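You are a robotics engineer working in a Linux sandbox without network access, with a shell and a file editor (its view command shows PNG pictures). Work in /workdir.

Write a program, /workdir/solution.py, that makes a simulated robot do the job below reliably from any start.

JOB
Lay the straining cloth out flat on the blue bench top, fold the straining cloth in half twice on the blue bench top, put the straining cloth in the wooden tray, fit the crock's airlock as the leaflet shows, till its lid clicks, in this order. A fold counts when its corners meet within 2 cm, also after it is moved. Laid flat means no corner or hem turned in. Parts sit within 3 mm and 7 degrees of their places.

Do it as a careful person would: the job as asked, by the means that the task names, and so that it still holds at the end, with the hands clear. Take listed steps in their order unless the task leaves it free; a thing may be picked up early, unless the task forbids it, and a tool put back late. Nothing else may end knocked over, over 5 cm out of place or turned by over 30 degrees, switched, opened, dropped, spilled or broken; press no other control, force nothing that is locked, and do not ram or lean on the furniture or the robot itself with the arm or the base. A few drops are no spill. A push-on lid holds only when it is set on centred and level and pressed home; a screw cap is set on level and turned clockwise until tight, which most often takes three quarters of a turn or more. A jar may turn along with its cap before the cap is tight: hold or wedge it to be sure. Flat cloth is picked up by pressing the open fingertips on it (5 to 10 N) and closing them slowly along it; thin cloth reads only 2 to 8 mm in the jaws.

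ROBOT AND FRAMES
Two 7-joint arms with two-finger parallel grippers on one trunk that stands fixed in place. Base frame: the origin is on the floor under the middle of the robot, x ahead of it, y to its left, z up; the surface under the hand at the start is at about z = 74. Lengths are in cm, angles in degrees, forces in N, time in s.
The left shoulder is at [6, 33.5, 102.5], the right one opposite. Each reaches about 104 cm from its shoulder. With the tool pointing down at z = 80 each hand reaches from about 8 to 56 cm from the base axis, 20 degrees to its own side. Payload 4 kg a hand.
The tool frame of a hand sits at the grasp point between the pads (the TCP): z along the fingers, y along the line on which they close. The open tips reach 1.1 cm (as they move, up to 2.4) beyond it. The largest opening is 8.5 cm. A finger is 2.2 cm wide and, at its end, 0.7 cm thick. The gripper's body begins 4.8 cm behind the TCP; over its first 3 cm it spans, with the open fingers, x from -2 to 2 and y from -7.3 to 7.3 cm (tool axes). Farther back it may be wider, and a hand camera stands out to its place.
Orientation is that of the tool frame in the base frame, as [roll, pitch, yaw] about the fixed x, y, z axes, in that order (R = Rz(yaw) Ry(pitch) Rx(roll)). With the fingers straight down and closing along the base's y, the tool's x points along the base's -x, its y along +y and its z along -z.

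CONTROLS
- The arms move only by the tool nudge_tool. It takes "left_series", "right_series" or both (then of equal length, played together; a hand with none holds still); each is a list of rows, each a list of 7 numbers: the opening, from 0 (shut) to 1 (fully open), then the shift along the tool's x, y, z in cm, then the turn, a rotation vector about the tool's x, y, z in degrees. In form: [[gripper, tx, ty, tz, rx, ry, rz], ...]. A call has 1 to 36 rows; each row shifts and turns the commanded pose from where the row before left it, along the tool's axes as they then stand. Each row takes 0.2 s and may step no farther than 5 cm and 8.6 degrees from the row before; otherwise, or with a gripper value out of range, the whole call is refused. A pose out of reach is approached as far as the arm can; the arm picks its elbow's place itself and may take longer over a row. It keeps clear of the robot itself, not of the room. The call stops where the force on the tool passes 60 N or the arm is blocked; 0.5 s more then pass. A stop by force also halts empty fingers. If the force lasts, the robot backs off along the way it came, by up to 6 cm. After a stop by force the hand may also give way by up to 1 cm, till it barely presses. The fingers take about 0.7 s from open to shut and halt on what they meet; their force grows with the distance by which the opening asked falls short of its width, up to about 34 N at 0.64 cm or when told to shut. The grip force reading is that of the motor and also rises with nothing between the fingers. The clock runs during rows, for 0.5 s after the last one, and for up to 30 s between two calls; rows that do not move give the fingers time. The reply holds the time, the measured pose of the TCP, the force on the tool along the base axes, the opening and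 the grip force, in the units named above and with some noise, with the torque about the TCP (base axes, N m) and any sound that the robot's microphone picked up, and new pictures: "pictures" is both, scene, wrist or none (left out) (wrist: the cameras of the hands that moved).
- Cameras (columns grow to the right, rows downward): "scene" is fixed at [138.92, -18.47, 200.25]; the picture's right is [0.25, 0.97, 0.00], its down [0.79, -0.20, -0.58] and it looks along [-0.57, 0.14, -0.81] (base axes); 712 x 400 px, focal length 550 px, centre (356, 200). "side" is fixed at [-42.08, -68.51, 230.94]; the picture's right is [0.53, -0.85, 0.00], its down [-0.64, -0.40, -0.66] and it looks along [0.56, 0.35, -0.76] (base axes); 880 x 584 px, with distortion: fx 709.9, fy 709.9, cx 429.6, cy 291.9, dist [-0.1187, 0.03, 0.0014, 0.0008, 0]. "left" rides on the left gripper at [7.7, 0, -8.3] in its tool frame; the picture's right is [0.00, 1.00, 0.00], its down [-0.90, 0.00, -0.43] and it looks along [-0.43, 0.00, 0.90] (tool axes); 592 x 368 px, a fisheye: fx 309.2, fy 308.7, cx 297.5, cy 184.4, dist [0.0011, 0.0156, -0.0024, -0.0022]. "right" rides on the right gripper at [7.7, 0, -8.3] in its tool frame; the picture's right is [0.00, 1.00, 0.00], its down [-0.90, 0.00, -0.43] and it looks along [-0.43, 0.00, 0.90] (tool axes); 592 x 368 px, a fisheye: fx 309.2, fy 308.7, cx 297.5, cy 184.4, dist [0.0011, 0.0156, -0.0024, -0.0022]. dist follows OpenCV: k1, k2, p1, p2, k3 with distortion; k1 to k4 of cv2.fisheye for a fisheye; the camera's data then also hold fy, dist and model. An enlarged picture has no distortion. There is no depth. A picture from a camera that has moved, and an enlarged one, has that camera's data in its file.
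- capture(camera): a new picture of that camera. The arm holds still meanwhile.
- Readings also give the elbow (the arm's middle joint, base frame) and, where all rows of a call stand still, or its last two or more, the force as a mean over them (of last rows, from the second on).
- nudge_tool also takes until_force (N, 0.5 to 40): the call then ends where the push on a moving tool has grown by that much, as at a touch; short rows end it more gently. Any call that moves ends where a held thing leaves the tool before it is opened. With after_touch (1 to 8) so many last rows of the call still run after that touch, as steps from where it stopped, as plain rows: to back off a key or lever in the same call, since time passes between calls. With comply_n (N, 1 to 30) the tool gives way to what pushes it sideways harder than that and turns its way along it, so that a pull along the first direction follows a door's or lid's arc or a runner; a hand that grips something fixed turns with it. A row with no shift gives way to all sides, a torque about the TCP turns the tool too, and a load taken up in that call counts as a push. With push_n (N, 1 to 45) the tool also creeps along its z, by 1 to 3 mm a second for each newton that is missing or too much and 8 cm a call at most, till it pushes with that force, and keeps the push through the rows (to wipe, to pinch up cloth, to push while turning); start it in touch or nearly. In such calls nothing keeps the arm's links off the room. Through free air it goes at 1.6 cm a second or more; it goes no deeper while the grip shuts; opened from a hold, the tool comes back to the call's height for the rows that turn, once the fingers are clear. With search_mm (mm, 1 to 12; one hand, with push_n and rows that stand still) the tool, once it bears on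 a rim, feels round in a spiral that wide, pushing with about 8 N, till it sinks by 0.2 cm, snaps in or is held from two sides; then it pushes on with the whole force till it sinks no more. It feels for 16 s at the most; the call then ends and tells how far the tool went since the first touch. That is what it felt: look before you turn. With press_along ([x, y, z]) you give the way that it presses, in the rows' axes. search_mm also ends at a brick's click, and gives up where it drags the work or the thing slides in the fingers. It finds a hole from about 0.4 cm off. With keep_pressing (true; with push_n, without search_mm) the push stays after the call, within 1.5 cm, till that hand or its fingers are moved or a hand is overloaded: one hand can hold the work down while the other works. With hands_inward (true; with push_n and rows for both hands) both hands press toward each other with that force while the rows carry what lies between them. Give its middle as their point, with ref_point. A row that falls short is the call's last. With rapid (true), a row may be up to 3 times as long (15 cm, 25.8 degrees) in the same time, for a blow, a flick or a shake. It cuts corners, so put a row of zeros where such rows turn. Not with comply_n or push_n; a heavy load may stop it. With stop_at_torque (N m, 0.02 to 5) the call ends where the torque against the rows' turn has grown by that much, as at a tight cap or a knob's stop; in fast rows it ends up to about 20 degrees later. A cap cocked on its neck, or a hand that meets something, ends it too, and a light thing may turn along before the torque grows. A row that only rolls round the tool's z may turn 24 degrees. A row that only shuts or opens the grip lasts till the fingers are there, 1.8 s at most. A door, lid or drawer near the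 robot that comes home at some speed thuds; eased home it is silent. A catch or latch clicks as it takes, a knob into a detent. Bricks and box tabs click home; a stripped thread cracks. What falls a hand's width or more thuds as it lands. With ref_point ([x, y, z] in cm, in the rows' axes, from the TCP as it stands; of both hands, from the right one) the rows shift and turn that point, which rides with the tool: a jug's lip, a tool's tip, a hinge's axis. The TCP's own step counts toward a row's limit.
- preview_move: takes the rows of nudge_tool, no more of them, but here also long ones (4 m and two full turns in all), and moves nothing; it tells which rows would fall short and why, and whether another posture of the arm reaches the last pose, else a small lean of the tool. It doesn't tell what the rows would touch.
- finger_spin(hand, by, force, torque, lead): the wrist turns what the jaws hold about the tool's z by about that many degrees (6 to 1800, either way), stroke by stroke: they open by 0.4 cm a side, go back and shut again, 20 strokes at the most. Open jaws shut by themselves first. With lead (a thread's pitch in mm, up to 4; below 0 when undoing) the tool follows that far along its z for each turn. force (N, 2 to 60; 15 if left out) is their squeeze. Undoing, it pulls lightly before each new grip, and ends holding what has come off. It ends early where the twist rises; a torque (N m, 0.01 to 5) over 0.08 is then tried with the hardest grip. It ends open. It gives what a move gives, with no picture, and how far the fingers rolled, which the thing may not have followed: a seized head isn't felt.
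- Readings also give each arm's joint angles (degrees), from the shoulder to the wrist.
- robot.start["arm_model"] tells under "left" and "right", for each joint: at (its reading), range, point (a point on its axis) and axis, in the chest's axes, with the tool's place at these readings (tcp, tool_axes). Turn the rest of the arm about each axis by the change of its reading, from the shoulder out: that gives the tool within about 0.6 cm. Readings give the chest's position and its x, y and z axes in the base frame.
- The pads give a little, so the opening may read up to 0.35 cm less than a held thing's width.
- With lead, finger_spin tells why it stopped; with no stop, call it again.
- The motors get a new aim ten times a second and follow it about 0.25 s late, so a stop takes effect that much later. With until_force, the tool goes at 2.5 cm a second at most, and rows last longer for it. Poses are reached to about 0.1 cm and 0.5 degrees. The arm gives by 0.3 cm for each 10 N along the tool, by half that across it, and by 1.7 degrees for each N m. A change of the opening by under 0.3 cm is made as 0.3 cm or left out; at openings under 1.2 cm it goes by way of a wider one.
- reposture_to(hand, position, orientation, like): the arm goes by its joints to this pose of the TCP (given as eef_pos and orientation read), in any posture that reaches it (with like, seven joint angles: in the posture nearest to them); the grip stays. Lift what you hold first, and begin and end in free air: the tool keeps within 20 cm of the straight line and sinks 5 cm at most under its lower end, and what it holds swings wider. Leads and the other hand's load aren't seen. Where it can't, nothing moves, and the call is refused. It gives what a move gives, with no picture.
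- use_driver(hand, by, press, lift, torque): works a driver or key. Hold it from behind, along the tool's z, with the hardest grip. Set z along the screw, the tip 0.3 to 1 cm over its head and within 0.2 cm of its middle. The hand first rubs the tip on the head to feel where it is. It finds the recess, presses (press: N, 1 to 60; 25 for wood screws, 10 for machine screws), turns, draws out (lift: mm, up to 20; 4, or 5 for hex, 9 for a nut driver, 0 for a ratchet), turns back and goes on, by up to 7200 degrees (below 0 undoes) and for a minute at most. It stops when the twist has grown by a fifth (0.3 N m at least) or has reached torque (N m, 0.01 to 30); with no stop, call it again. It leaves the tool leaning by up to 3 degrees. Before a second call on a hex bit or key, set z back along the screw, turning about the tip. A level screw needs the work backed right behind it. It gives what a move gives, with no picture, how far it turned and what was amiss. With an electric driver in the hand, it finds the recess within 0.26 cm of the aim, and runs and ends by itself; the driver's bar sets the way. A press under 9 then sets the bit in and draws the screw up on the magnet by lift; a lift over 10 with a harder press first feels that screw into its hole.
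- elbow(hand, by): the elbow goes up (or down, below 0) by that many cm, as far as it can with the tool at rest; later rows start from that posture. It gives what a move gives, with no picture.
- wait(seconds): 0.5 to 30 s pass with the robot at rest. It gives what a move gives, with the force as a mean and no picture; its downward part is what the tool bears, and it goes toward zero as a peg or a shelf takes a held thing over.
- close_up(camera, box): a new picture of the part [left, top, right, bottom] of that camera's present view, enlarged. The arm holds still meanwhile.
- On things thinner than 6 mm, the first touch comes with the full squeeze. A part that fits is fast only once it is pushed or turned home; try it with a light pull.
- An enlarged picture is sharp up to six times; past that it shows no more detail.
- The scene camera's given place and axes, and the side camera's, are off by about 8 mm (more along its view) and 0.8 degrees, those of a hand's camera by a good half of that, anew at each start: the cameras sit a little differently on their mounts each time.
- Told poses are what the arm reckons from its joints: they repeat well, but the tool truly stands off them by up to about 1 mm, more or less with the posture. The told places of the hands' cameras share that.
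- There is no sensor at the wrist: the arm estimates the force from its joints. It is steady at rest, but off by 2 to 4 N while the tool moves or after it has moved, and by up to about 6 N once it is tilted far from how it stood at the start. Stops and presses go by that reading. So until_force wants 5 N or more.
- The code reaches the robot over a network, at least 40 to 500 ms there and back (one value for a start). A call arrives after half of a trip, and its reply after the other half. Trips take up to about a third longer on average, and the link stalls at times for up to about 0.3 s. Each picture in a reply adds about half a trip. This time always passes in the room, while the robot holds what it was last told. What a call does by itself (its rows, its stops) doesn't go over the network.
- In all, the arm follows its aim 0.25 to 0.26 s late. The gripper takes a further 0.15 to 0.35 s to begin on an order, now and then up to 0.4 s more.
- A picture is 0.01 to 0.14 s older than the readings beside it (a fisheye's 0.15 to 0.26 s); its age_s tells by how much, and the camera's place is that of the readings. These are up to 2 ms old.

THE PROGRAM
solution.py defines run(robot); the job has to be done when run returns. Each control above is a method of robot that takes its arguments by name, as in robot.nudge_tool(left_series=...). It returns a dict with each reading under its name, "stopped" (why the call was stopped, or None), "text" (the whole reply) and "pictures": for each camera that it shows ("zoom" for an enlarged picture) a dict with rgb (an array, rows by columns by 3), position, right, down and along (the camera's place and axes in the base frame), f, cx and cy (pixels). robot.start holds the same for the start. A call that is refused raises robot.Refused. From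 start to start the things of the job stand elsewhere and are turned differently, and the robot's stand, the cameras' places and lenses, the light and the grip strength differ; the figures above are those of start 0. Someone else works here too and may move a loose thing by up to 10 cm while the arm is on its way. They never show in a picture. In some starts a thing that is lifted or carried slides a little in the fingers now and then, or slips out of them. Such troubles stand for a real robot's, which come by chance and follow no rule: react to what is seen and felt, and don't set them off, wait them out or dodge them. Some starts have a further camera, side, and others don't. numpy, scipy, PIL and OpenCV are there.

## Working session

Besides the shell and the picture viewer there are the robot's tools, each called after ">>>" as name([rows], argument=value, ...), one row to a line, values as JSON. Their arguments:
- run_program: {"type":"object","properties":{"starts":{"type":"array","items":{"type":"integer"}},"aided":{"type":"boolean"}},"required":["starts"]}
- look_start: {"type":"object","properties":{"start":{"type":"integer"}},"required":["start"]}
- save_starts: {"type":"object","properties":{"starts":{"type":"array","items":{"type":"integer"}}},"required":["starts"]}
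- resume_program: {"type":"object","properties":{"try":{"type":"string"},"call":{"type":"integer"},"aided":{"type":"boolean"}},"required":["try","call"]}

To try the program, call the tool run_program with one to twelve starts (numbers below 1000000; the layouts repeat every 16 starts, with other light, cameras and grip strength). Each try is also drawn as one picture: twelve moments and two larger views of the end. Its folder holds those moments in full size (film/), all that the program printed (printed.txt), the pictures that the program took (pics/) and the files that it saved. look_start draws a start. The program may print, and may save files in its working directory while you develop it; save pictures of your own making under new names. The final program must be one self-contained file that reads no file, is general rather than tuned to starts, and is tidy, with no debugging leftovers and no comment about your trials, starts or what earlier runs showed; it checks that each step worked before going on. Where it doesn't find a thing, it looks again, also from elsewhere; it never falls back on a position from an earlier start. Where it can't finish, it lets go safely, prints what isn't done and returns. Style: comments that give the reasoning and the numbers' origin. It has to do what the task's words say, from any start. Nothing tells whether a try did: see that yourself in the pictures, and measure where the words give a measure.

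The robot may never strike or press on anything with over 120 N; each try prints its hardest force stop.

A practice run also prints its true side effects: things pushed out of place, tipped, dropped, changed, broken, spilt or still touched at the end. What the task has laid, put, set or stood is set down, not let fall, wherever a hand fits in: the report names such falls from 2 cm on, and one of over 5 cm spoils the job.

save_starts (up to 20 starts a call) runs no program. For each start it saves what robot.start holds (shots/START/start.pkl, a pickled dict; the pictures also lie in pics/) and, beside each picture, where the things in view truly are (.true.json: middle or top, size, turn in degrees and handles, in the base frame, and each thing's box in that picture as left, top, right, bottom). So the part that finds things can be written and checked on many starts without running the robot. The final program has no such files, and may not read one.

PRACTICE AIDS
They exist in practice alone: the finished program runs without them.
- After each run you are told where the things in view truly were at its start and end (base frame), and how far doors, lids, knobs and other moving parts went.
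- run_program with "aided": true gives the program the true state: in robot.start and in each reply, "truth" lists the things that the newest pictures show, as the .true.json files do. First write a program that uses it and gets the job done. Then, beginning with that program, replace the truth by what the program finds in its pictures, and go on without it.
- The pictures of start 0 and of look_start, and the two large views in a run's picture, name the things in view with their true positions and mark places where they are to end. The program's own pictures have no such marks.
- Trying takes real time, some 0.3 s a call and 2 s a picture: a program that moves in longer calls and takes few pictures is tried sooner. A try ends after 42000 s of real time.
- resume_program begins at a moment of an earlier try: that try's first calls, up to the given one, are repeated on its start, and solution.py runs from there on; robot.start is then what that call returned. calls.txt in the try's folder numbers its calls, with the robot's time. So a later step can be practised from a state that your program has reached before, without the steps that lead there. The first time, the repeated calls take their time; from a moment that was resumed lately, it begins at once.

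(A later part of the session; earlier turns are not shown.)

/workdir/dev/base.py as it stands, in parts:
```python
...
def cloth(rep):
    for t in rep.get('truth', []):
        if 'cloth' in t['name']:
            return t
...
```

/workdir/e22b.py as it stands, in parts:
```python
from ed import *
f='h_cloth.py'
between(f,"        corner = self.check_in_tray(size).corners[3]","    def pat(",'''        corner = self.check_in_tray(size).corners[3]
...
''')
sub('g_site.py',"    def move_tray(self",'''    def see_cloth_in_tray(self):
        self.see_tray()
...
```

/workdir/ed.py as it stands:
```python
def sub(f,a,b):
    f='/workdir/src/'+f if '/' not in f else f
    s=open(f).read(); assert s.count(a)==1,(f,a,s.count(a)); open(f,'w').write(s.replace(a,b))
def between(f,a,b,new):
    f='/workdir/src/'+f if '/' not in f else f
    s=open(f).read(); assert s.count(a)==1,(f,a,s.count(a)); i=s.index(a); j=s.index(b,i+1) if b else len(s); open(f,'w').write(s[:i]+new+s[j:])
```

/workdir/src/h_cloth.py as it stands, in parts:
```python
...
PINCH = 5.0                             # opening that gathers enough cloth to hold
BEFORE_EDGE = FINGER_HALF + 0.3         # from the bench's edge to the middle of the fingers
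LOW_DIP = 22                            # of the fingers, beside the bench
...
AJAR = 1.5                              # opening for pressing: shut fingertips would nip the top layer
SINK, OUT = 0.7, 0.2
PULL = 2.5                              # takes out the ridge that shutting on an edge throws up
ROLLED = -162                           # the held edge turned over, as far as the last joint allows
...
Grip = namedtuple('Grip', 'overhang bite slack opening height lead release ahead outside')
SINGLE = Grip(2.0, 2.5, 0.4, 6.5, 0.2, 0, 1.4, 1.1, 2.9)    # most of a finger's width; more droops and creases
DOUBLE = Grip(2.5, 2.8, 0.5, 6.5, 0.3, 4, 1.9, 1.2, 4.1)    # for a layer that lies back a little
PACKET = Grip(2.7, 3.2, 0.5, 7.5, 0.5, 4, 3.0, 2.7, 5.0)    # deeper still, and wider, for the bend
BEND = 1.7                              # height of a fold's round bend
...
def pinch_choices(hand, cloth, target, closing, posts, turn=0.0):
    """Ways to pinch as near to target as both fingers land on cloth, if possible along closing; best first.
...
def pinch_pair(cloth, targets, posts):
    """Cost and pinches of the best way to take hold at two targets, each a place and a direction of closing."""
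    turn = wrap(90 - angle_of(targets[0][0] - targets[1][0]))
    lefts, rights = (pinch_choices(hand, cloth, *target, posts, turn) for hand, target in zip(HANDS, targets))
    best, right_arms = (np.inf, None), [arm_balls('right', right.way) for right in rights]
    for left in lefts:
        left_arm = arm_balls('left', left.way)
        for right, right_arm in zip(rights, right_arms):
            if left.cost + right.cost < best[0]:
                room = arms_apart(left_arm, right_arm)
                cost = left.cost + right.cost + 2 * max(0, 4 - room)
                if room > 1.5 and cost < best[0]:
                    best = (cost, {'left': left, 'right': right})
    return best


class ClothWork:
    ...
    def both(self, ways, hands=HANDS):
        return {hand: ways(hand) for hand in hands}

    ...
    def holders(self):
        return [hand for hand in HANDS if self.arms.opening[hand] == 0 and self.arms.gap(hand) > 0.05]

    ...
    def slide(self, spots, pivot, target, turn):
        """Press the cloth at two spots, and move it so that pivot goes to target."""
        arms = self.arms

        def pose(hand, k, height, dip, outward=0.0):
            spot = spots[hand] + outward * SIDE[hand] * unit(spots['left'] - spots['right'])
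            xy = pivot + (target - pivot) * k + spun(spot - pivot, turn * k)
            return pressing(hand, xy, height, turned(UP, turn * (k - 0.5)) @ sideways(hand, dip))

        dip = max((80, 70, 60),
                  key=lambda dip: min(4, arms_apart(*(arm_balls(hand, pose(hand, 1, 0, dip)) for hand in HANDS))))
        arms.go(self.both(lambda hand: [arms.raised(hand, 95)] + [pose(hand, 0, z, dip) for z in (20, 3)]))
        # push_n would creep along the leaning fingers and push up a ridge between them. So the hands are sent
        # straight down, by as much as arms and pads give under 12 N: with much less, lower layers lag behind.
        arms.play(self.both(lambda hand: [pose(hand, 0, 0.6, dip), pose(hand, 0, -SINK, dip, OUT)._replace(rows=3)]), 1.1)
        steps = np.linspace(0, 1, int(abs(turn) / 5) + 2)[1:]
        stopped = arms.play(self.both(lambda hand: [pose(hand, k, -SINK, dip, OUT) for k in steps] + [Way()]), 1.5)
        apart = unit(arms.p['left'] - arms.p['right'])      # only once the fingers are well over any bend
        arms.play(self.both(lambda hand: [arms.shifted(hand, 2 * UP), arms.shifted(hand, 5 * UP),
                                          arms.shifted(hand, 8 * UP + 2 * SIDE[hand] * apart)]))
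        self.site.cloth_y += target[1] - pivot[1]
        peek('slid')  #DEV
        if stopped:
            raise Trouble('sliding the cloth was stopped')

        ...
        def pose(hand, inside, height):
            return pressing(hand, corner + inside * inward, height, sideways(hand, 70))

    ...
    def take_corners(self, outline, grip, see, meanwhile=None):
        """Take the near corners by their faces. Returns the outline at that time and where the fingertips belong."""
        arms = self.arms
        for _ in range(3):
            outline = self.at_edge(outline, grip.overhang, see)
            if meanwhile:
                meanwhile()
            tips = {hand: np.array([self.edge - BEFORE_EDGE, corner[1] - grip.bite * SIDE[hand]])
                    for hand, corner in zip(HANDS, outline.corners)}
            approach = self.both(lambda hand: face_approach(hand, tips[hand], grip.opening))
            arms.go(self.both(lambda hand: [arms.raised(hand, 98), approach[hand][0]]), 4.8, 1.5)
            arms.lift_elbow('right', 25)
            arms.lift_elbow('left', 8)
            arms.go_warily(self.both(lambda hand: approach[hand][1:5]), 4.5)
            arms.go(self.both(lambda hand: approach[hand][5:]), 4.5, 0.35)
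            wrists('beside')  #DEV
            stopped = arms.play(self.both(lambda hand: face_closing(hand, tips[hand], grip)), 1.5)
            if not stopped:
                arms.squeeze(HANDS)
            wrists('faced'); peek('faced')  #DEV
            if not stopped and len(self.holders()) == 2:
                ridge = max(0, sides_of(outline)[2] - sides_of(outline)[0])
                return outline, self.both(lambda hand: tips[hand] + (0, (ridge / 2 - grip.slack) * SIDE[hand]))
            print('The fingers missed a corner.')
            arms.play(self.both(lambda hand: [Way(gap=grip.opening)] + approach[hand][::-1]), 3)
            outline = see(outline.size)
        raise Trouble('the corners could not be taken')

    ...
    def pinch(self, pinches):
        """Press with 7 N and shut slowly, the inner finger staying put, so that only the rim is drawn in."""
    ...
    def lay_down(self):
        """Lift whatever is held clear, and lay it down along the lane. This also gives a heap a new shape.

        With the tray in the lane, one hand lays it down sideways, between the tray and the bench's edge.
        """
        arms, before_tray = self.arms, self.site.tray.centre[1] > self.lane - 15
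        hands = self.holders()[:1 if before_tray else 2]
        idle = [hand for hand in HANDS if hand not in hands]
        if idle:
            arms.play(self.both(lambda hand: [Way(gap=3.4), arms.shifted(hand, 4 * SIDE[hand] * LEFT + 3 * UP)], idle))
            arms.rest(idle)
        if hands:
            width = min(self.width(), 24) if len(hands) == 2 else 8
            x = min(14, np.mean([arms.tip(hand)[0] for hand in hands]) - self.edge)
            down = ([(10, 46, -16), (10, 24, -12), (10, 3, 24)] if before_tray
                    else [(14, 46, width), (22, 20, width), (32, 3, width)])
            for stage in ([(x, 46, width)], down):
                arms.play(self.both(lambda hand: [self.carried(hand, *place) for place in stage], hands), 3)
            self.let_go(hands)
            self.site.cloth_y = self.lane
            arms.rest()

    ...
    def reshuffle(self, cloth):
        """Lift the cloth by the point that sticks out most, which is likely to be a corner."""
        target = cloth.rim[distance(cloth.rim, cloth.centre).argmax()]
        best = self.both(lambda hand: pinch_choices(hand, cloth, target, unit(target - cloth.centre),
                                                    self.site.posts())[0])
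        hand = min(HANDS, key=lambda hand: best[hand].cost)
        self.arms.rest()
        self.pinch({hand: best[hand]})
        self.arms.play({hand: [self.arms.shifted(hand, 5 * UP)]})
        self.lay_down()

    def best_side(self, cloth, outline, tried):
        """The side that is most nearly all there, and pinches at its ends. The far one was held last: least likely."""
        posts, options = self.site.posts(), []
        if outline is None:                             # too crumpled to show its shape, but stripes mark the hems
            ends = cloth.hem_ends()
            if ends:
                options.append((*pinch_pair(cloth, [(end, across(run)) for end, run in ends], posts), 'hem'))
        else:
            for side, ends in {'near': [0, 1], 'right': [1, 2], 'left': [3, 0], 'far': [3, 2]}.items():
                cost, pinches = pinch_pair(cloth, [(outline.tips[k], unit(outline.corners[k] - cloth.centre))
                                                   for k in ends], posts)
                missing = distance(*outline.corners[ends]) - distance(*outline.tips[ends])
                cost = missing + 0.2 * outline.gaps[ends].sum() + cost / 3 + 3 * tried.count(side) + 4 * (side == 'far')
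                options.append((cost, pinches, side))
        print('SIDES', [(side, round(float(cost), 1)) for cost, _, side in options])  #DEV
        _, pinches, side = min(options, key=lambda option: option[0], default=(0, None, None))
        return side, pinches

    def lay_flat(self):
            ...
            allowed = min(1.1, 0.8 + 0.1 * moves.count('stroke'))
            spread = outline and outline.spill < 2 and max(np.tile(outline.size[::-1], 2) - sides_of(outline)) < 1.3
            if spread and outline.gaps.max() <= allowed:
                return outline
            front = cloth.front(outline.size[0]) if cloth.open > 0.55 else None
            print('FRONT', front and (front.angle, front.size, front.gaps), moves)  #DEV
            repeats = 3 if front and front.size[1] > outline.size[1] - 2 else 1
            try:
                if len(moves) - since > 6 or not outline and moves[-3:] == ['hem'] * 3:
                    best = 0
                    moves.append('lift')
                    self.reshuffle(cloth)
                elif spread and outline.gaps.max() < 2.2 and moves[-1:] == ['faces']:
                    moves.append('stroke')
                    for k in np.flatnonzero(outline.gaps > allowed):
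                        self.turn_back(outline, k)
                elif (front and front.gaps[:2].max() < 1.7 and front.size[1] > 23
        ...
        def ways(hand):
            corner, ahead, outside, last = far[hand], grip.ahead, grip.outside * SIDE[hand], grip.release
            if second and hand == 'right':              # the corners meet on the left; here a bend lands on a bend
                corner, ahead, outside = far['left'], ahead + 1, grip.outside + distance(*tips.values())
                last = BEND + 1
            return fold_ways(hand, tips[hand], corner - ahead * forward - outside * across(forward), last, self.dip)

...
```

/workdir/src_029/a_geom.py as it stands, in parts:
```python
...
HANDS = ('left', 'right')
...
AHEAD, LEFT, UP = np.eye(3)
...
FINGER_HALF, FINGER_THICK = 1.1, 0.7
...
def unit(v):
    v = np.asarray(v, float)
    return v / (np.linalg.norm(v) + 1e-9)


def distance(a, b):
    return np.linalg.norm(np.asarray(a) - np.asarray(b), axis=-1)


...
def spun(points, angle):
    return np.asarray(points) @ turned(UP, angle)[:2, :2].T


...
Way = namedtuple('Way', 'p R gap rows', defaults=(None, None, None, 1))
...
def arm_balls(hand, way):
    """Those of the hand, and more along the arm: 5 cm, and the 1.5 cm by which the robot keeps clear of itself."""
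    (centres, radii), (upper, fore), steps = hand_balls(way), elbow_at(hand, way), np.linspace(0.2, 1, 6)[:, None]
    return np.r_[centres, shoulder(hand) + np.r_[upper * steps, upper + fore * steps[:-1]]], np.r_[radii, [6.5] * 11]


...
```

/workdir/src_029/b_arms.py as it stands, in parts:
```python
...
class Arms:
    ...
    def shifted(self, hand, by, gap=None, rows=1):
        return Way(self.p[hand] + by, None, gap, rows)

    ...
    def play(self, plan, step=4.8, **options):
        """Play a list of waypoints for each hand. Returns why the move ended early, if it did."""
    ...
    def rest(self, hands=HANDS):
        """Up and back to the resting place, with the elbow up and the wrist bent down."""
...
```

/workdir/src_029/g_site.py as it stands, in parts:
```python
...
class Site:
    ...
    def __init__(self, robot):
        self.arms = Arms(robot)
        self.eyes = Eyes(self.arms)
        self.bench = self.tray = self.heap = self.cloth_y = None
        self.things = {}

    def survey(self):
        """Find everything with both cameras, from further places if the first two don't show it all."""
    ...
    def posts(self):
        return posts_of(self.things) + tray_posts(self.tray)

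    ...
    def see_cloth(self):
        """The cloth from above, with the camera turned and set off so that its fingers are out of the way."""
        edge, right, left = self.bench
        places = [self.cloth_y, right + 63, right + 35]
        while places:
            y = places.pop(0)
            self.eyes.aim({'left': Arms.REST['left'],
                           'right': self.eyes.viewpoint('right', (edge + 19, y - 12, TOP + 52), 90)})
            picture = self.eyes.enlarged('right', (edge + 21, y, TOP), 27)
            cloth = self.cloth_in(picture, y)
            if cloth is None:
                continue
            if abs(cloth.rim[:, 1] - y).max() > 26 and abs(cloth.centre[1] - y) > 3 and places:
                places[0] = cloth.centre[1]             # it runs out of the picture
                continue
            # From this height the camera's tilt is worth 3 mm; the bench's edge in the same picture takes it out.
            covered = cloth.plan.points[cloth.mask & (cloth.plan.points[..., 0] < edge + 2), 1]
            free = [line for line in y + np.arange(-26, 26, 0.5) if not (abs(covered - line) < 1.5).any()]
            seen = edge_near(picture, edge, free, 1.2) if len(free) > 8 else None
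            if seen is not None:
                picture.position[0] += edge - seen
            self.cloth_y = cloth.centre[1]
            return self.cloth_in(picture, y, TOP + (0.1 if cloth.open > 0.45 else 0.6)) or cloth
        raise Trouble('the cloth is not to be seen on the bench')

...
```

```bash
cd /workdir; cat src/c_see.py src/d_find.py src/e_circle.py
```

```text
# ------------------------------------------------------------------------------------------------- cameras

class Picture:
    """A picture taken from a hand's pose, the camera moved by its mount's error (shift and turn, tool frame)."""

    def __init__(self, data, pose, error=np.zeros(6)):
        self.data, self.rgb, self.pose = data, data['rgb'], pose
        self.position = np.asarray(data['position']) + pose.R @ error[:3]
        axes = np.c_[data['right'], data['down'], data['along']]
        self.axes = Rot.from_rotvec(pose.R @ error[3:], degrees=True).as_matrix() @ axes

    def project(self, points):
        x, y, z = np.moveaxis((np.asarray(points) - self.position) @ self.axes, -1, 0)
        data = self.data
        if data.get('model') == 'fisheye':
            radius = np.hypot(x, y) + 1e-9
            angle = np.arctan2(radius, z)
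            scale = angle * (1 + sum(k * angle ** (2 * n + 2) for n, k in enumerate(data['dist']))) / radius
        else:
            scale = 1 / np.maximum(z, 1e-3)
        return np.stack([data['cx'] + data['f'] * x * scale, data['cy'] + data.get('fy', data['f']) * y * scale], -1)

    def on_level(self, points, z):
        """Where points seem to lie if they are taken to be at the height z."""
        rays = np.asarray(points) - self.position
        return self.position[:2] + rays[..., :2] * (z - self.position[2]) / rays[..., 2:]


def sample(image, rows, columns):
    return ndi.map_coordinates(image, [rows, columns], order=1, mode='nearest')


def mount_error(data, pose):
    """The error of a hand camera's told place, from where the pads of the open fingers show in its picture.

    Work is done close to the fingers, and there this leaves less than 1 mm.
    """
    # Outline of a pad in the tool frame: outer front edge, tip, inner edge of the tip, inner back edge. The
    # tip's front corner is rounded, so the outline runs a quarter of a cm inside the pad's full width.
    corners = np.array([(0.84, 5.11, 0.35), (0.84, 5.11, 1.05), (0.84, 4.26, 1.05), (-1.1, 4.26, 1.05),
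                        (-1.1, 4.26, -2.5)])
    points, ahead = [], []
    for s in (1, -1):
        for a, b, count in zip(corners * (1, s, 1), corners[1:] * (1, s, 1), (4, 6, 12, 16)):
            points += [a + (b - a) * k for k in np.linspace(0.2, 0.8, count)]
            ahead += [unit(b - a) * 0.05 * s] * count
    R, told = pose.R, Picture(data, pose)
    points = pose.p + np.array(points) @ R.T
    along = told.project(points + np.array(ahead) @ R.T) - told.project(points)
    outward = np.c_[-along[:, 1], along[:, 0]] / np.linalg.norm(along, axis=1)[:, None]
    light = cv2.GaussianBlur(data['rgb'].max(2).astype(np.float32) + 15, (0, 0), 0.8)

    def brightening(image, pixels, width):
        outer, inner = pixels + outward * width, pixels - outward * width
        return sample(image, outer[..., 1], outer[..., 0]) - sample(image, inner[..., 1], inner[..., 0])

    # A coarse search over shifts of three times the stated error, then a fit to the edges themselves.
    best, error = -1, None
    for depth in np.arange(-1.6, 1.61, 0.2):
        shifts = np.c_[grid(1.3, 0.07), np.full(len(grid(1.3, 0.07)), depth)] @ told.axes.T
        scores = np.clip(brightening(np.log(light), told.project(points - shifts[:, None]), 2.5), -0.3, 0.4).mean(1)
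        if scores.max() > best:
            best, error = scores.max(), np.r_[R.T @ shifts[scores.argmax()], 0, 0, 0]
    for reach in (4, 3):
        pixels = Picture(data, pose, error).project(points)
        steps = np.arange(-reach, reach + 0.01, 0.1)
        rise = brightening(light, pixels + steps[:, None, None] * outward, 0.7)
        edges, clear = pixels + steps[rise.argmax(0), None] * outward, rise.max(0) > 8

        def misfit(e):
            off = ((Picture(data, pose, e).project(points) - edges) * outward).sum(1)
            return np.r_[off * clear, e / 0.33]         # the mounts are good to about 0.33 cm and degrees an axis

        error = least_squares(misfit, error, loss='soft_l1').x
    return error


def disk(radius):
    return cv2.getStructuringElement(cv2.MORPH_ELLIPSE, (2 * round(radius) + 1,) * 2)


def largest(mask):
    labels, count = ndi.label(mask)
    return labels == np.bincount(labels[mask]).argmax() if count else mask


class Plan:
    """A picture seen from straight above, as if everything in it lay at the height z."""

    def __init__(self, picture, centre, half, z=TOP, density=10):
        self.picture, self.z, self.density = picture, z, density
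        self.origin = np.asarray(centre[:2], float) - half
        rows, columns = (np.ones(2) * half * 2 * density).astype(int)
        self.points = self.place(np.stack(np.mgrid[:rows, :columns], -1))
        points = np.dstack([self.points, np.full((rows, columns), z)])
        pixels = picture.project(points).astype(np.float32)
        self.rgb = cv2.remap(picture.rgb, pixels[..., 0], pixels[..., 1], cv2.INTER_LINEAR,
                             borderMode=cv2.BORDER_REPLICATE)
        self.seen = ((pixels > 1) & (pixels < np.array(picture.rgb.shape[1::-1]) - 2)).all(2)
        rays = (points - picture.position) / distance(points, picture.position)[..., None]
        for ball, radius in list(zip(*hand_balls(picture.pose)))[:10]:      # the hand's own fingers
            self.seen &= rays @ unit(ball - picture.position) < math.cos(radius / distance(ball, picture.position))
        # Colours are log ratios, which shade doesn't change, and the bench's blue takes out the camera's cast:
        # against white it has 0.28 more blue and 0.18 more green than red.
        light = np.log(cv2.GaussianBlur(self.rgb.astype(np.float32), (0, 0), 0.8) + 3)
        ratios = light[..., :1] - light[..., [2, 1]]
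        blue = (ratios[..., 0] < -0.12) & self.seen
        cast = np.median(ratios[blue], 0) + (0.28, 0.18) if blue.mean() > 0.05 else (0, 0)
        self.warm, self.red = np.moveaxis(ratios - cast, -1, 0)
        self.hue, self.strength = np.degrees(np.arctan2(self.red, self.warm)), np.hypot(self.red, self.warm)
        self.light = light.max(2) - (np.median(light.max(2)[blue]) if blue.any() else light.mean())

    def place(self, cells):
        return self.origin + np.asarray(cells) / self.density

    def at(self, layer, points):
        cells = (np.asarray(points) - self.origin) * self.density
        return sample(layer.astype(np.float32), cells[..., 0], cells[..., 1])

    def coloured(self, hues, least):
        return (self.hue > hues[0]) & (self.hue < hues[1]) & (self.strength > least) & self.seen

    def bench(self):
        return (self.warm < -0.08) & (self.red > -0.42) & (self.light > -0.8) & self.seen

    def morph(self, mask, operation, radius):
        return cv2.morphologyEx(mask.astype(np.uint8), operation, disk(radius * self.density)) > 0

    def rim(self, mask):
        contours = cv2.findContours(mask.astype(np.uint8), cv2.RETR_EXTERNAL, cv2.CHAIN_APPROX_NONE)[0]
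        return self.place(max(contours, key=len)[:, 0, ::-1])

    def hidden_by(self, posts):
        """What upright cylinders (x, y, radius, top) cover in this view."""
        mask = np.zeros(self.seen.shape, np.uint8)
        for x, y, radius, top in posts:
            rings = [np.r_[(x, y) + radius * heading(a), z] for a in range(0, 360, 30) for z in (TOP, top)]
            cells = (self.picture.on_level(rings, self.z) - self.origin) * self.density
            cv2.fillConvexPoly(mask, cv2.convexHull(cells[:, ::-1].round().astype(np.int32)), 1)
        return mask > 0


class Eyes:
    """The two hand cameras."""

    def __init__(self, arms):
        self.arms = arms
        self.error = {hand: np.zeros(6) for hand in HANDS}
        # Whole pictures with the fingers wide open.
        self.plain = {hand: [Picture(arms.robot.start['pictures'][hand], arms.pose(hand))] for hand in HANDS}

    def viewpoint(self, hand, position, azimuth=0.0, lean=CAMERA_TILT):
        """The waypoint that puts the camera at position. Where it stays short of that, it leans toward there."""
        R = downward(azimuth, lean)
        camera = eased(hand, Way(position - R @ CAMERA, R)).p + R @ CAMERA
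        short = (position - camera)[:2] @ heading(azimuth)
        R = downward(azimuth, lean + math.degrees(math.atan2(short, camera[2] - TOP)))
        return eased(hand, Way(camera - R @ CAMERA, R, OPEN))

    def aim(self, ways):
        """Go up, over to the waypoints, and let the arms come to rest: a picture is up to 0.26 s old."""
        arms = self.arms
        for last_go in (False, True):
            try:
                arms.go({hand: [arms.raised(hand, 100), way, Way()] for hand, way in ways.items()})
                if last_go or not any(map(arms.flipped, ways)):
                    return
            except Trouble:
                if last_go:
                    raise
            arms.rest(list(ways))

    def whole(self, hand):
        data = self.arms.robot.capture(camera=hand)['pictures'][hand]
        picture = Picture(data, self.arms.pose(hand), self.error[hand])
        if picture.pose.gap > OPEN - 0.1:
            self.plain[hand].append(picture)
        return picture

    def calibrate(self, hand):
        """Returns the pictures taken so far, corrected. In their mean the background fades and the fingers stay."""
        last, mean = self.plain[hand][-1], np.mean([each.rgb for each in self.plain[hand]], 0)
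        self.error[hand] = mount_error(dict(last.data, rgb=mean), last.pose)
        self.plain[hand] = [Picture(each.data, each.pose, self.error[hand]) for each in self.plain[hand]]
        return self.plain[hand][1:]

    def enlarged(self, hand, centre, half):
        """An enlarged picture of the level square around centre."""
        pose, earlier = self.arms.pose(hand), self.plain[hand][0]
        square = np.asarray(centre) + np.c_[grid(half, half), np.zeros(9)]
        pixels = earlier.project(earlier.pose.p + (square - pose.p) @ pose.R @ earlier.pose.R.T)
        size = np.array(earlier.rgb.shape[1::-1])
        low = np.clip(pixels.min(0), 0, size - 40)
        box = np.r_[low, np.clip(pixels.max(0), low + 40, size)].astype(int)
        reply = self.arms.robot.close_up(camera=hand, box=box.tolist())
        return Picture(reply['pictures']['zoom'], pose, self.error[hand])

# ------------------------------------------------------------------------------------------ finding things

# Sizes as measured in the pictures. The bench stands square to the robot, with walls behind and on the left and
# the leaflet on its last third.
BENCH_LENGTH, BENCH_DEPTH, LEAFLET = 125.6, 69.6, 43.0
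TRAY_SIDE, TRAY_SHORT_SIDE, TRAY_WALL, TRAY_FLOOR, TRAY_TOP = 26.7, 25.7, 0.8, 74.4, 77.5
NECK_TOP = 89.2

Bench = namedtuple('Bench', 'edge right left')          # x of the near edge, y of the two ends
Tray = namedtuple('Tray', 'centre angle size')          # size along the angle and across it

# Radius and height of what shows from above, its hues and their least strength. The cup is white.
Look = namedtuple('Look', 'radius height hues strength')
LOOKS = {'crock': Look(5.5, 8.8, (16, 34), 0.35), 'ring': Look(2.75, 1.0, (-140, -50), 0.13),
         'lid': Look(2.05, 2.2, (33, 60), 0.4), 'block': Look(3.4, 3.0, (8, 28), 0.3),
         'bung': Look(1.75, 2.8, (24, 42), 0.6), 'cup': Look(1.7, 4.5, None, 0.45),
         'float': Look(0.9, 3.4, (-25, 16), 0.2)}


def border(plan, axis, sign):
    """About where the blue top begins, coming along an axis from below (sign 1) or above (-1), if that shows."""
    blue = largest(plan.morph(plan.bench(), cv2.MORPH_OPEN, 0.6))
    blue, seen, places = (np.moveaxis(layer, axis, 0)[::sign] for layer in (blue, plan.seen, plan.points[..., axis]))
    first, lines = blue.argmax(0), np.arange(blue.shape[1])
    usable = (first > 3) & seen[np.maximum(first - 3, 0), lines]
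    if usable.sum() < 10 * plan.density:
        return None
    return sign * np.percentile(sign * places[first, lines][usable], 15)    # things and glare only hide the border


def find_bench(pictures):
    plans = [Plan(picture, picture.position, np.array([32, 55]), density=4) for picture in pictures]
    edges, ends = ([place for place in (border(plan, *way) for plan in plans) if place is not None]
                   for way in ((0, 1), (1, -1)))
    if not edges or not ends:
        return None
    return Bench(np.median(edges), max(ends) - BENCH_LENGTH, max(ends))


def edge_near(picture, x, lines, reach):
    """x of the bench's edge: the sharpest change of colour near x along the given lines of y. None if unclear."""
    half = np.ptp(lines) / 2
    plan = Plan(picture, (x, min(lines) + half), np.array([reach, half]) + 0.3, density=20)
    change = np.linalg.norm(ndi.gaussian_filter(plan.rgb.astype(np.float32), (2, 4, 0), order=(1, 0, 0)), axis=2)
    columns = ((np.asarray(lines) - plan.origin[1]) * plan.density).astype(int)
    columns = columns[plan.seen[:, columns].all(0)]
    places = plan.points[change[:, columns].argmax(0), 0, 0]
    agreeing = abs(places[:, None] - places) < 0.15
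    if len(places) < 8 or agreeing.sum(1).max() < 0.4 * len(places):
        return None
    return places[agreeing[agreeing.sum(1).argmax()]].mean()


def find_tray(picture, bench):
    """The rectangle of the tray's size that most of the wood's outline lies on, if that is two sides or more.

    So neither cloth that touches the tray matters, nor floor and wall, which are brown too, right behind it.
    """
    plan = Plan(picture, picture.position, 40, TRAY_TOP, 6)
    x, y = np.moveaxis(picture.on_level(np.dstack([plan.points, np.full(plan.seen.shape, TRAY_TOP)]), TOP), -1, 0)
    on_bench = (x > bench.edge + 0.7) & (x < bench.edge + BENCH_DEPTH - 0.7) & (y > bench.right + 0.7)
    wood = plan.coloured((5, 31), 0.3) & on_bench
    wood = largest(plan.morph(plan.morph(wood, cv2.MORPH_CLOSE, 0.2), cv2.MORPH_OPEN, 0.4))
    if wood.sum() < 150 * plan.density ** 2:
        return None
    rim, middle = plan.rim(wood), plan.points[wood].mean(0)
    rim = rim[plan.at(plan.morph(on_bench & plan.seen, cv2.MORPH_ERODE, 0.5), rim) > 0.5] - middle
    nadir, height = picture.position[:2] - middle, picture.position[2]
    line, shifts, best = np.arange(-25, 25, 0.1), np.arange(-5, 5, 0.05), (0, None)
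    for angle in np.arange(-45, 45, 0.5):
        counts = [ndi.gaussian_filter1d(np.histogram(places, np.r_[line, 25])[0] * 5.0 / plan.density, 2)
                  for places in spun(rim, -angle).T]    # at a peak, the cm of outline on that line
        for size in np.array([(TRAY_SIDE, TRAY_SHORT_SIDE), (TRAY_SHORT_SIDE, TRAY_SIDE)]):
            votes = []
            for count, span, under in zip(counts, size, spun(nadir, -angle)):
                sides = shifts[:, None] + (-span / 2, span / 2) - under
                # Of a wall that faces the camera, the outline shows the foot, which seems nearer to it than the rim.
                sides *= np.where(sides * (1, -1) > 0, (height - TRAY_TOP) / (height - TOP), 1)
                votes.append(np.interp(under + sides, line + 0.05, count).sum(1))
            votes = np.array(votes)
            if votes.max(1).sum() > best[0] and votes.max(1).min() > 12:
                best = (votes.max(1).sum(), Tray(middle + spun(shifts[votes.argmax(1)], angle), angle, size))
    print('TRAYVOTES', round(float(best[0])))  #DEV
    return best[1] if best[0] > 35 else None


def tray_posts(tray):
    offsets = [offset for offset in grid(1, 0.2) if abs(offset).max() > 0.9]
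    return [(*(tray.centre + spun(offset * (tray.size / 2 - 0.8), tray.angle)), 1.2, TRAY_TOP) for offset in offsets]


def posts_of(things):
    """Upright cylinders (x, y, radius, top) round the things; the cup may be standing or lying."""
    shapes = {'crock': [(5.75, 85), (3.5, 87), (2.0, NECK_TOP)], 'cup': [(2.0, 81), (4.0, 77.4)],
              'block': [(4.4, 77)], 'float': [(0.9, 78)]}
    return [(*xy, radius, top) for name, xy in things.items()
            for radius, top in shapes.get(name, [(LOOKS[name].radius, TOP + LOOKS[name].height)])]


def coloured_like(plan, name):
    look = LOOKS[name]
    if look.hues is None:                               # warmer or lighter than the top round it, glare or not
        warmer, lighter = (layer - ndi.median_filter(layer[::4, ::4], 3 * plan.density).repeat(4, 0).repeat(4, 1)
                           [:len(layer), :layer.shape[1]] for layer in (plan.warm, plan.light))
        return ((warmer > 0.12) | (lighter > 0.2)) & (plan.strength < look.strength)
    return plan.coloured(look.hues, look.strength)


def find_things(pictures, bench, known=(), skip=()):
    """Where the crock and the small things stand, as far as they show. known: posts of what isn't sought.

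    Each is sought as a patch of its colour and size with blue top round it, at its own height so that the views
    agree; what has been found hides what lies behind it.
    """
    centre, half, density = (bench.edge + LEAFLET / 2 + 2, bench.left - 35), np.array([LEAFLET / 2 + 6, 37]), 5
    things, posts = {}, list(known)
    for name, look in LOOKS.items():
        if name in skip:
            continue
        plans = [Plan(picture, centre, half, TOP + look.height, density) for picture in pictures]
        shown = [plan.seen & ~plan.hidden_by(posts) for plan in plans]

        def share(masks, inner, outer):
            radii = np.hypot(*np.mgrid[-40:41, -40:41]) / density
            kernel = ((radii >= inner) & (radii <= outer)).astype(np.float32)
            part, whole = (cv2.filter2D(np.sum(layers, 0, dtype=np.float32), -1, kernel / kernel.sum())
                           for layers in ([mask & each for mask, each in zip(masks, shown)], shown))
            return part / (whole + 0.15)

        own, blue = [coloured_like(plan, name) for plan in plans], [plan.bench() for plan in plans]
        hole = {'ring': 2.0, 'bung': 0.6}.get(name, 0)
        around = (look.radius + 1.2, look.radius + 2.4)
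        score = share(own, hole, look.radius - 0.1) * (1 - share(own, *around)) * (0.3 + 0.7 * share(blue, *around))
        if hole:
            score *= 1 - share(own, 0, hole - 0.3) / 2
        x, y = np.moveaxis(plans[0].points, -1, 0)
        score *= (x > bench.edge) & (x < bench.edge + LEAFLET - 1) & (y < bench.left)
        if score.max() > 0.2:
            things[name] = plans[0].points[largest(score > 0.9 * score.max())].mean(0)
            posts.append((*things[name], look.radius + 0.8, posts_of({name: things[name]})[0][3]))
        print(name, round(float(score.max()), 2), end=' ')  #DEV
    return things


Circle = namedtuple('Circle', 'centre axis support')


def find_round(picture, guess, edges, reach, rise=0.0, tilt=0.0, axis=UP, squeezed=np.zeros(3)):
    """The top of a round thing within reach of guess, rise of its height and tilt degrees of the axis.

    edges are its circles, as radius and depth under the top; of a lower one, only the arc that faces the camera
    shows. Their size in the picture gives their distance, so the height need not be known. Of rubber that is
    squeezed out of round, only what lies within 0.8 cm of its middle in that direction is used.
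    """
    light = cv2.GaussianBlur(np.log(picture.rgb.astype(np.float32) + 20), (0, 0), picture.data['f'] / 900)
    ray = np.asarray(guess) - picture.position
    sides = np.array([unit(np.cross(axis, LEFT)), unit(np.cross(axis, np.cross(axis, LEFT)))])
    spokes, radii, depths = (np.array(column) for column in zip(*[
        (spoke, radius, depth) for radius, depth in edges for spoke in (heading(a) @ sides for a in range(0, 360, 6))
        if (depth < 0.5 or -ray @ spoke > radius + 0.5) and abs(spoke @ squeezed) * radius < 0.8]))

    def support(states, width):
        """A state is a shift in x and y, a rise along the line of sight and two slopes."""
        centres = guess + np.c_[states[:, :2], np.zeros(len(states))] + states[:, 2:3] * ray / ray[2]
        slopes = states[:, 3:] @ sides
        middles = centres[:, None] - depths[:, None] * (axis + slopes)[:, None]
        sloped = spokes - (slopes @ spokes.T)[..., None] * axis
        inner, outer = (cv2.remap(light, picture.project(middles + sloped * (radii[:, None] + offset)).astype('f'),
                                  None, cv2.INTER_LINEAR, borderMode=cv2.BORDER_REPLICATE)
                        for offset in (-width, width))
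        step = np.linalg.norm(outer - inner, axis=2)
        return centres, (step / (step + 0.15)).mean(1)

    shifts, levels, slope = grid(reach, 0.07), int(rise / 0.3), math.radians(tilt)
    states = np.array([(*shift, 0.3 * level, 0, 0) for level in range(-levels, levels + 1) for shift in shifts])
    state = states[np.concatenate([support(some, 0.06)[1] for some in np.array_split(states, 20)]).argmax()]
    if tilt:
        states = state + np.pad(grid(slope, 0.015), ((0, 0), (3, 0)))
        state = states[support(states, 0.06)[1].argmax()]
    limits = np.array([reach + 0.1, reach + 0.1, rise, slope, slope])
    steps = np.array(np.meshgrid(*[[0, -1, 1] if limit else [0] for limit in limits])).reshape(5, -1).T
    for size in 0.8 ** np.arange(14):
        states = np.clip(state + steps * size * (0.04, 0.04, 0.15, 0.02, 0.02), -limits, limits)
        centres, scores = support(states, 0.035)
        state = states[scores.argmax()]
    return Circle(centres[scores.argmax()], unit(axis + state[3:] @ sides), scores.max())
```

```bash
cd /workdir; for f in runs/029_*/log.txt runs/022_*/log.txt; do grep -h -B4 "PEEK faced" $f | grep "take_corners" | grep -v "close_up\|capture" | tail -n 100 | grep -o "g[0-9.]*/[0-9]*" ; done | sed 's/g//; s/\/.*//' | sort -n | tail -20 | tr '\n' ' '; echo; for f in runs/029_*/log.txt runs/022_*/log.txt; do grep -h "squeeze<pinch\| pinch<" $f | grep -o "g[0-9.]*/[23][0-9]" ; done | sed 's/g//; s/\/.*//' | sort -n | tail -20 | tr '\n' ' '; grep -h "^SIDES" runs/029_*/log.txt runs/022_*/log.txt | head -50
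```

```text
6.52 6.52 6.52 6.52 6.52 6.52 6.52 6.52 6.53 6.53 6.53 6.53 6.53 6.53 6.53 6.53 6.53 6.53 6.53 6.53 
0.48 0.48 0.48 0.48 0.52 0.52 0.52 0.55 0.56 0.56 0.56 0.60 0.64 0.64 0.78 0.85 0.89 0.89 0.92 0.97 SIDES [('hem', 1.7)]
SIDES [('near', 15.2), ('right', 21.6), ('left', 17.4), ('far', 25.1)]
SIDES [('near', 11.4), ('right', 3.1), ('left', 6.7), ('far', 16.5)]
SIDES [('hem', 5.3)]
SIDES [('hem', 4.3)]
SIDES [('hem', 3.9)]
SIDES [('near', 13.0), ('right', 8.3), ('left', 3.0), ('far', 17.5)]
SIDES [('hem', 4.7)]
SIDES [('hem', 1.8)]
SIDES [('hem', 2.7)]
SIDES [('near', 7.2), ('right', 5.0), ('left', 3.2), ('far', 12.3)]
SIDES [('hem', 2.2)]
SIDES [('near', 7.2), ('right', 5.3), ('left', 3.2), ('far', 13.4)]
SIDES [('hem', 3.9)]
SIDES [('near', 7.3), ('right', 4.7), ('left', 3.7), ('far', 13.7)]
SIDES [('hem', 2.8)]
SIDES [('hem', 7.5)]
SIDES []
SIDES []
SIDES [('hem', 34.7)]
SIDES [('hem', 28.0)]
SIDES [('hem', 28.1)]
SIDES [('hem', 2.2)]
SIDES [('near', 6.9), ('right', 6.4), ('left', 3.1), ('far', 15.3)]
SIDES [('hem', 1.8)]
SIDES [('hem', 4.9)]
SIDES [('hem', 5.8)]
SIDES [('hem', 7.1)]
SIDES [('hem', 3.6)]
SIDES [('hem', 3.1)]
SIDES [('hem', 3.9)]
SIDES [('near', 7.5), ('right', 9.1), ('left', 3.5), ('far', 18.6)]
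SIDES [('hem', 3.8)]
SIDES [('hem', 5.4)]
SIDES [('hem', 8.9)]
SIDES [('hem', 3.7)]
SIDES [('hem', 3.8)]
SIDES [('near', 4.1), ('right', 26.0), ('left', 26.6), ('far', 14.8)]
SIDES [('near', 18.5), ('right', 24.5), ('left', 10.5), ('far', 15.9)]
SIDES [('near', 17.5), ('right', 3.3), ('left', 8.7), ('far', 24.4)]
SIDES [('near', 7.5), ('right', 3.4), ('left', 4.9), ('far', 11.1)]
SIDES [('hem', 2.0)]
SIDES [('hem', 2.7)]
SIDES [('near', 10.1), ('right', 26.5), ('left', 9.2), ('far', 18.0)]
SIDES [('near', 12.6), ('right', 3.3), ('left', 7.7), ('far', 16.6)]
SIDES [('hem', 2.4)]
SIDES [('near', 8.1), ('right', 3.5), ('left', 5.0), ('far', 13.6)]
SIDES [('hem', 1.2)]
SIDES [('hem', 3.8)]
SIDES [('near', 20.5), ('right', 26.6), ('left', 10.6), ('far', 23.0)]
```

```bash
cd /workdir; cat > e31.py <<'EOF'
from ed import *
H='h_cloth.py'
sub(H,"BEFORE_EDGE = FINGER_HALF + 0.3         # from the bench's edge to the middle of the fingers",
      "BEFORE_EDGE = FINGER_HALF + 0.4         # from the bench's edge to the middle of the fingers")
sub(H,"SINK, OUT = 0.7, 0.2\n","SINK, SPLAY = 0.9, 0.2                  # how far arm and pads give under 12 N on leaning fingers: up, and inward\nTHICKEST = 1.5                          # four layers in the jaws read under 1 cm\n")
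sub(H,"SINGLE = Grip(2.0, 2.5, 0.4, 6.5, 0.2, 0, 1.4, 1.1, 2.9)","SINGLE = Grip(2.1, 2.5, 0.4, 6.5, 0.2, 0, 1.4, 1.1, 2.9)")
sub(H,"DOUBLE = Grip(2.5,","DOUBLE = Grip(2.6,")
sub(H,"PACKET = Grip(2.7,","PACKET = Grip(2.8,")
sub(H,"""            xy = pivot + (target - pivot) * k + spun(spot - pivot, turn * k)
""","""            # The pads twist the cloth under them, so it turns a thirtieth more than the line between them.
            xy = pivot + (target - pivot) * k + spun(spot - pivot, turn * k * 0.965)
""")
between(H,"        # push_n would creep along","        apart = unit(arms.p['left']","""        # push_n would creep along the leaning fingers and push up a ridge between them. So the hands are sent
        # straight down, far enough for 12 N: with much less, the lower layers lag behind.
        pressed = [self.both(lambda hand: pose(hand, k, -SINK, dip, SPLAY))
                   for k in np.linspace(0, 1, int(abs(turn) / 5) + 2)]
        arms.play(self.both(lambda hand: [pose(hand, 0, 0.6, dip), pressed[0][hand]._replace(rows=3)]), 1.1)
        stopped = arms.play(self.both(lambda hand: [ways[hand] for ways in pressed[1:]] + [Way()]), 1.5)
""")
sub(H,"""            if not stopped and len(self.holders()) == 2:
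""","""            if not stopped and max(map(arms.gap, HANDS)) > THICKEST:
                self.edge -= 0.3                        # they have shut on the bench, so it is nearer than it seemed
            elif not stopped and len(self.holders()) == 2:
""")
sub(H,"""        best = self.both(lambda hand: pinch_choices(hand, cloth, target, unit(target - cloth.centre),
                                                    self.site.posts())[0])
        hand = min(HANDS, key=lambda hand: best[hand].cost)
        self.arms.rest()
        self.pinch({hand: best[hand]})
        self.arms.play({hand: [self.arms.shifted(hand, 5 * UP)]})
""","""        self.arms.rest()
        self.pinch({'right': pinch_choices('right', cloth, target, unit(target - cloth.centre), self.site.posts())[0]})
        self.arms.play({'right': [self.arms.shifted('right', 5 * UP)]})
""")
sub(H,"""    best, right_arms = (np.inf, None), [arm_balls('right', right.way) for right in rights]
""","""    best, right_arms = (20, None), [arm_balls('right', right.way) for right in rights]      # dearer is out of reach
""")
sub(H,"""            if left.cost + right.cost < best[0]:
""","""            if left.cost + right.cost < best[0] and distance(left.xy, right.xy) > 10:       # room for both bodies
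""")
sub(H,"[(14, 46, width), (22, 20, width), (32, 3, width)]","[(8, 46, width), (16, 20, width), (26, 3, width)]")
sub(H,"x = min(14, np.mean(","x = min(10, np.mean(")
sub(H,"if len(moves) - since > 6 or not outline and moves[-3:] == ['hem'] * 3:","if len(moves) - since > (6 if outline else 2):")
sub(H,"""        _, pinches, side = min(options, key=lambda option: option[0], default=(0, None, None))
""","""        _, pinches, side = min((option for option in options if option[1]), key=lambda option: option[0],
                               default=(0, None, None))
""")
G='g_site.py'
sub(G,"""        self.things = {}

    def survey""","""        self.things, self.tilts = {}, []

    def survey""")
sub(G,"""            # From this height the camera's tilt is worth 3 mm; the bench's edge in the same picture takes it out.
""","""            # From this height the camera's tilt is worth 3 mm; the bench's edge in the same picture takes it out.
            # The tilt stays the same, so the median of all pictures guards against a shadow taken for that edge.
""")
sub(G,"""                picture.position[0] += edge - seen
""","""                self.tilts.append(edge - seen)
            picture.position[0] += np.median(self.tilts or [0])
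""")
EOF
python3 e31.py; cat t47.py; python3 t47.py 2>&1 | head -40
```

```text
from dv import *
import re
from multiprocessing import Pool
def one(a):
    run,s=a; L=open('runs/%s_start%d/log.txt'%(run,s)).read().split('\n'); out=[]
    m=re.search(r'edge=np.float64\((.*?)\), right=np.float64\((.*?)\), left=np.float64\((.*?)\)',next(l for l in L if l.startswith('lane')))
    site=Site.__new__(Site); site.bench=Bench(*map(float,m.groups())); site.things={}; site.tray=None; edge=site.bench.edge
    for l in L:
        if l.startswith('  #') and 'close_up enlarged<see_cloth<' in l:
            n=int(l.split()[0][1:]); r=rec(run,s,n); t=r['truth'].get('straining cloth')
            if not t: continue
            p=pic_of(run,s,r,'right'); y=t['centre'][1]; cloth=site.cloth_in(p,y)
            if not cloth: continue
            covered = cloth.plan.points[cloth.mask & (cloth.plan.points[..., 0] < edge + 2), 1]
            free = [line for line in y + np.arange(-26, 26, 0.5) if not (abs(covered - line) < 1.5).any()]
            seen = edge_near(p, edge, free, 1.2) if len(free)>8 else None
            out.append('%d:%s'%(n,'None' if seen is None else '%.2f'%(edge-seen)))
    return '%s %d edge %.2f '%(run,s,edge)+' '.join(out)
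A=[('022',s) for s in (2,7,12,9,14,5,4,51,1,6,15,8)]+[('029',s) for s in (63,60,62,71,48,67,58,59,61,53,66,57)]
with Pool(2) as P: print('\n'.join(P.map(one,A)))
022 2 edge 37.27 19:0.07 32:0.09 39:0.05 67:0.09 74:0.06 100:0.06 107:0.10 141:0.07 151:0.08 158:0.02 195:0.04 202:0.07 209:0.06
022 7 edge 42.11 19:0.03 33:-0.06 40:-0.06 66:-0.07 73:-0.05 106:-0.04 114:-0.06 121:-0.04 157:-0.05 164:-0.06 171:-0.04
022 12 edge 42.14 19:0.08 33:0.08 46:-0.00 53:0.12 81:0.05 94:0.08 101:0.15 126:0.22 133:0.20 170:0.15 180:0.05 187:0.06 225:0.07 232:0.07 239:0.07
022 9 edge 37.18 19:0.16 34:0.11 41:0.08 70:0.11 77:0.11 111:0.16 119:0.16 126:0.10 161:0.15 170:0.13 177:0.13
022 14 edge 42.04 19:-0.13 35:-0.12 51:-0.03 60:-0.15 87:-0.11 101:-0.00 108:0.04 135:-0.14 142:-0.01 175:0.10 182:-0.08 189:-0.17 227:0.10 234:-0.12 241:-0.12
022 5 edge 37.21 19:-0.05 33:0.01 40:-0.05 67:-0.05 80:-0.07 87:-0.12 114:-0.12 121:-0.19 157:-0.03 165:-0.03 172:-0.07 207:-0.05 214:-0.07 221:-0.10
022 4 edge 37.04 19:-0.29 33:-0.31 40:-0.35 65:-0.37 72:-0.31 79:-0.39 115:-0.32 122:-0.31 129:-0.27 166:-0.33 173:-0.29 180:-0.35
022 51 edge 37.14 19:-0.09 34:-0.08 47:-0.07 60:-0.10 67:-0.13 96:-0.13 109:-0.07 116:-0.12 142:-0.13 149:-0.15 189:-0.10 197:-0.08 204:-0.16 240:-0.13 247:0.13 254:-0.11
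022 1 edge 32.27 22:-0.24 38:-0.28 45:-0.21 73:-0.24 81:-0.27 88:-0.27 126:-0.28 134:-0.25 141:-0.31 177:-0.25 184:-0.08 191:-0.27
022 6 edge 32.21 19:0.18 33:0.01 46:0.18 53:0.13 80:0.10 93:0.13 100:0.15 126:0.20 133:0.15 171:0.14 178:0.19 185:0.16 220:0.37 229:0.16 236:0.13
022 15 edge 37.24 19:-0.37 34:-0.39 41:-0.33 69:-0.32 76:-0.37 104:-0.38 111:-0.37 149:-0.34 155:-0.30 169:-0.36 185:-0.34 198:-0.37 205:-0.41 234:-0.34 241:-0.30 274:-0.39 280:-0.35 294:-0.35 310:-0.36
022 8 edge 37.14 19:-0.08 34:-0.12 41:-0.20 43:-0.14 73:-0.15 80:-0.15 106:-0.15 113:-0.12 150:-0.14 158:-0.12 165:-0.14 201:-0.26 208:-0.12 215:-0.16
029 63 edge 37.20 19:0.04 32:-0.16 41:-0.17 68:-0.18 75:-0.18 101:-0.18 110:-0.19 136:-0.09 150:-0.18 166:-0.13 173:-0.16 200:-0.15 217:-0.12 224:-0.13 251:-0.18 267:-0.12 276:-0.20 303:-0.17 312:-0.14 348:-0.12 358:-0.12 366:-0.18
029 60 edge 42.14 19:0.06 33:-0.00 43:-0.00 69:-0.00 90:0.02 99:0.12 125:0.10 134:0.35 171:0.05 181:0.04 190:0.08 225:0.04 231:0.04 249:0.04 271:0.01 287:0.01 302:0.02 308:0.04 316:0.06 324:0.04
029 62 edge 42.12 19:-0.04 33:0.12 42:0.02 70:0.19 85:0.16 94:0.08 101:0.20 110:0.75 135:0.15 144:0.90 180:0.02 193:0.01 200:0.01 236:0.01 242:0.15 261:0.04 282:-0.02 296:0.05 311:-0.02
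029 71 edge 42.13 19:0.06 34:0.03 43:0.01 72:0.01 93:0.02 102:0.01 129:0.03 136:-0.00 171:0.03 181:0.03 190:0.02 223:0.07 230:0.01 239:0.00
029 48 edge 37.02 19:0.26 33:0.30 47:0.26 54:0.23 82:0.20 97:0.29 106:0.20 135:0.09 144:0.19 181:0.24 191:0.30 198:0.28 227:0.33 246:0.26 262:0.36 275:0.24 284:0.22 311:0.23 325:0.29 334:0.21
029 67 edge 37.18 19:-0.08 35:-0.06 48:-0.03 57:0.01 86:-0.06 99:-0.04 108:0.05 135:0.05 143:-0.04 150:0.04 189:-0.05 198:-0.04 205:-0.04 239:-0.06 248:-0.04 255:-0.05
029 58 edge 37.02 22:-0.52 35:-0.50 44:-0.47 74:-0.51 87:-0.48 96:-0.47 123:-0.50 130:-0.51 169:-0.48 181:-0.54 188:-0.51 223:-0.50 230:-0.51 239:-0.52
029 59 edge 32.21 19:-0.26 33:-0.28 40:-0.27 68:-0.28 82:-0.29 91:-0.27 118:-0.32 125:-0.25 163:-0.30 173:-0.27 180:-0.27 216:-0.30 225:-0.28 232:-0.31
029 61 edge 32.23 19:-0.06 33:-0.02 42:-0.03 70:-0.01 83:-0.05 90:0.04 116:1.25 125:-0.03 164:-0.04 174:0.05 181:-0.03 217:-0.02 223:-0.05 237:-0.02 255:-0.03 273:-0.02 280:-0.02 301:-0.01 321:-0.01 337:0.02
029 53 edge 37.37 19:0.04 32:-0.01 41:-0.02 50:-0.04 59:0.05 68:-0.05 77:-0.01 87:-0.06 114:-0.04 121:-0.02 161:-0.00 172:-0.02 179:-0.04 213:-0.00 220:-0.04 229:-0.05
029 66 edge 37.10 19:-0.30 33:-0.28 42:-0.32 70:-0.38 77:-0.36 115:-0.35 124:-0.29 131:-0.31 167:-0.31 177:-0.31 186:-0.29
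029 57 edge 37.16 19:-0.02 32:-0.01 41:-0.07 71:-0.04 78:-0.10 107:-0.08 114:-0.07 152:-0.05 161:-0.01 168:-0.08 206:-0.02 215:-0.03 224:-0.07
```

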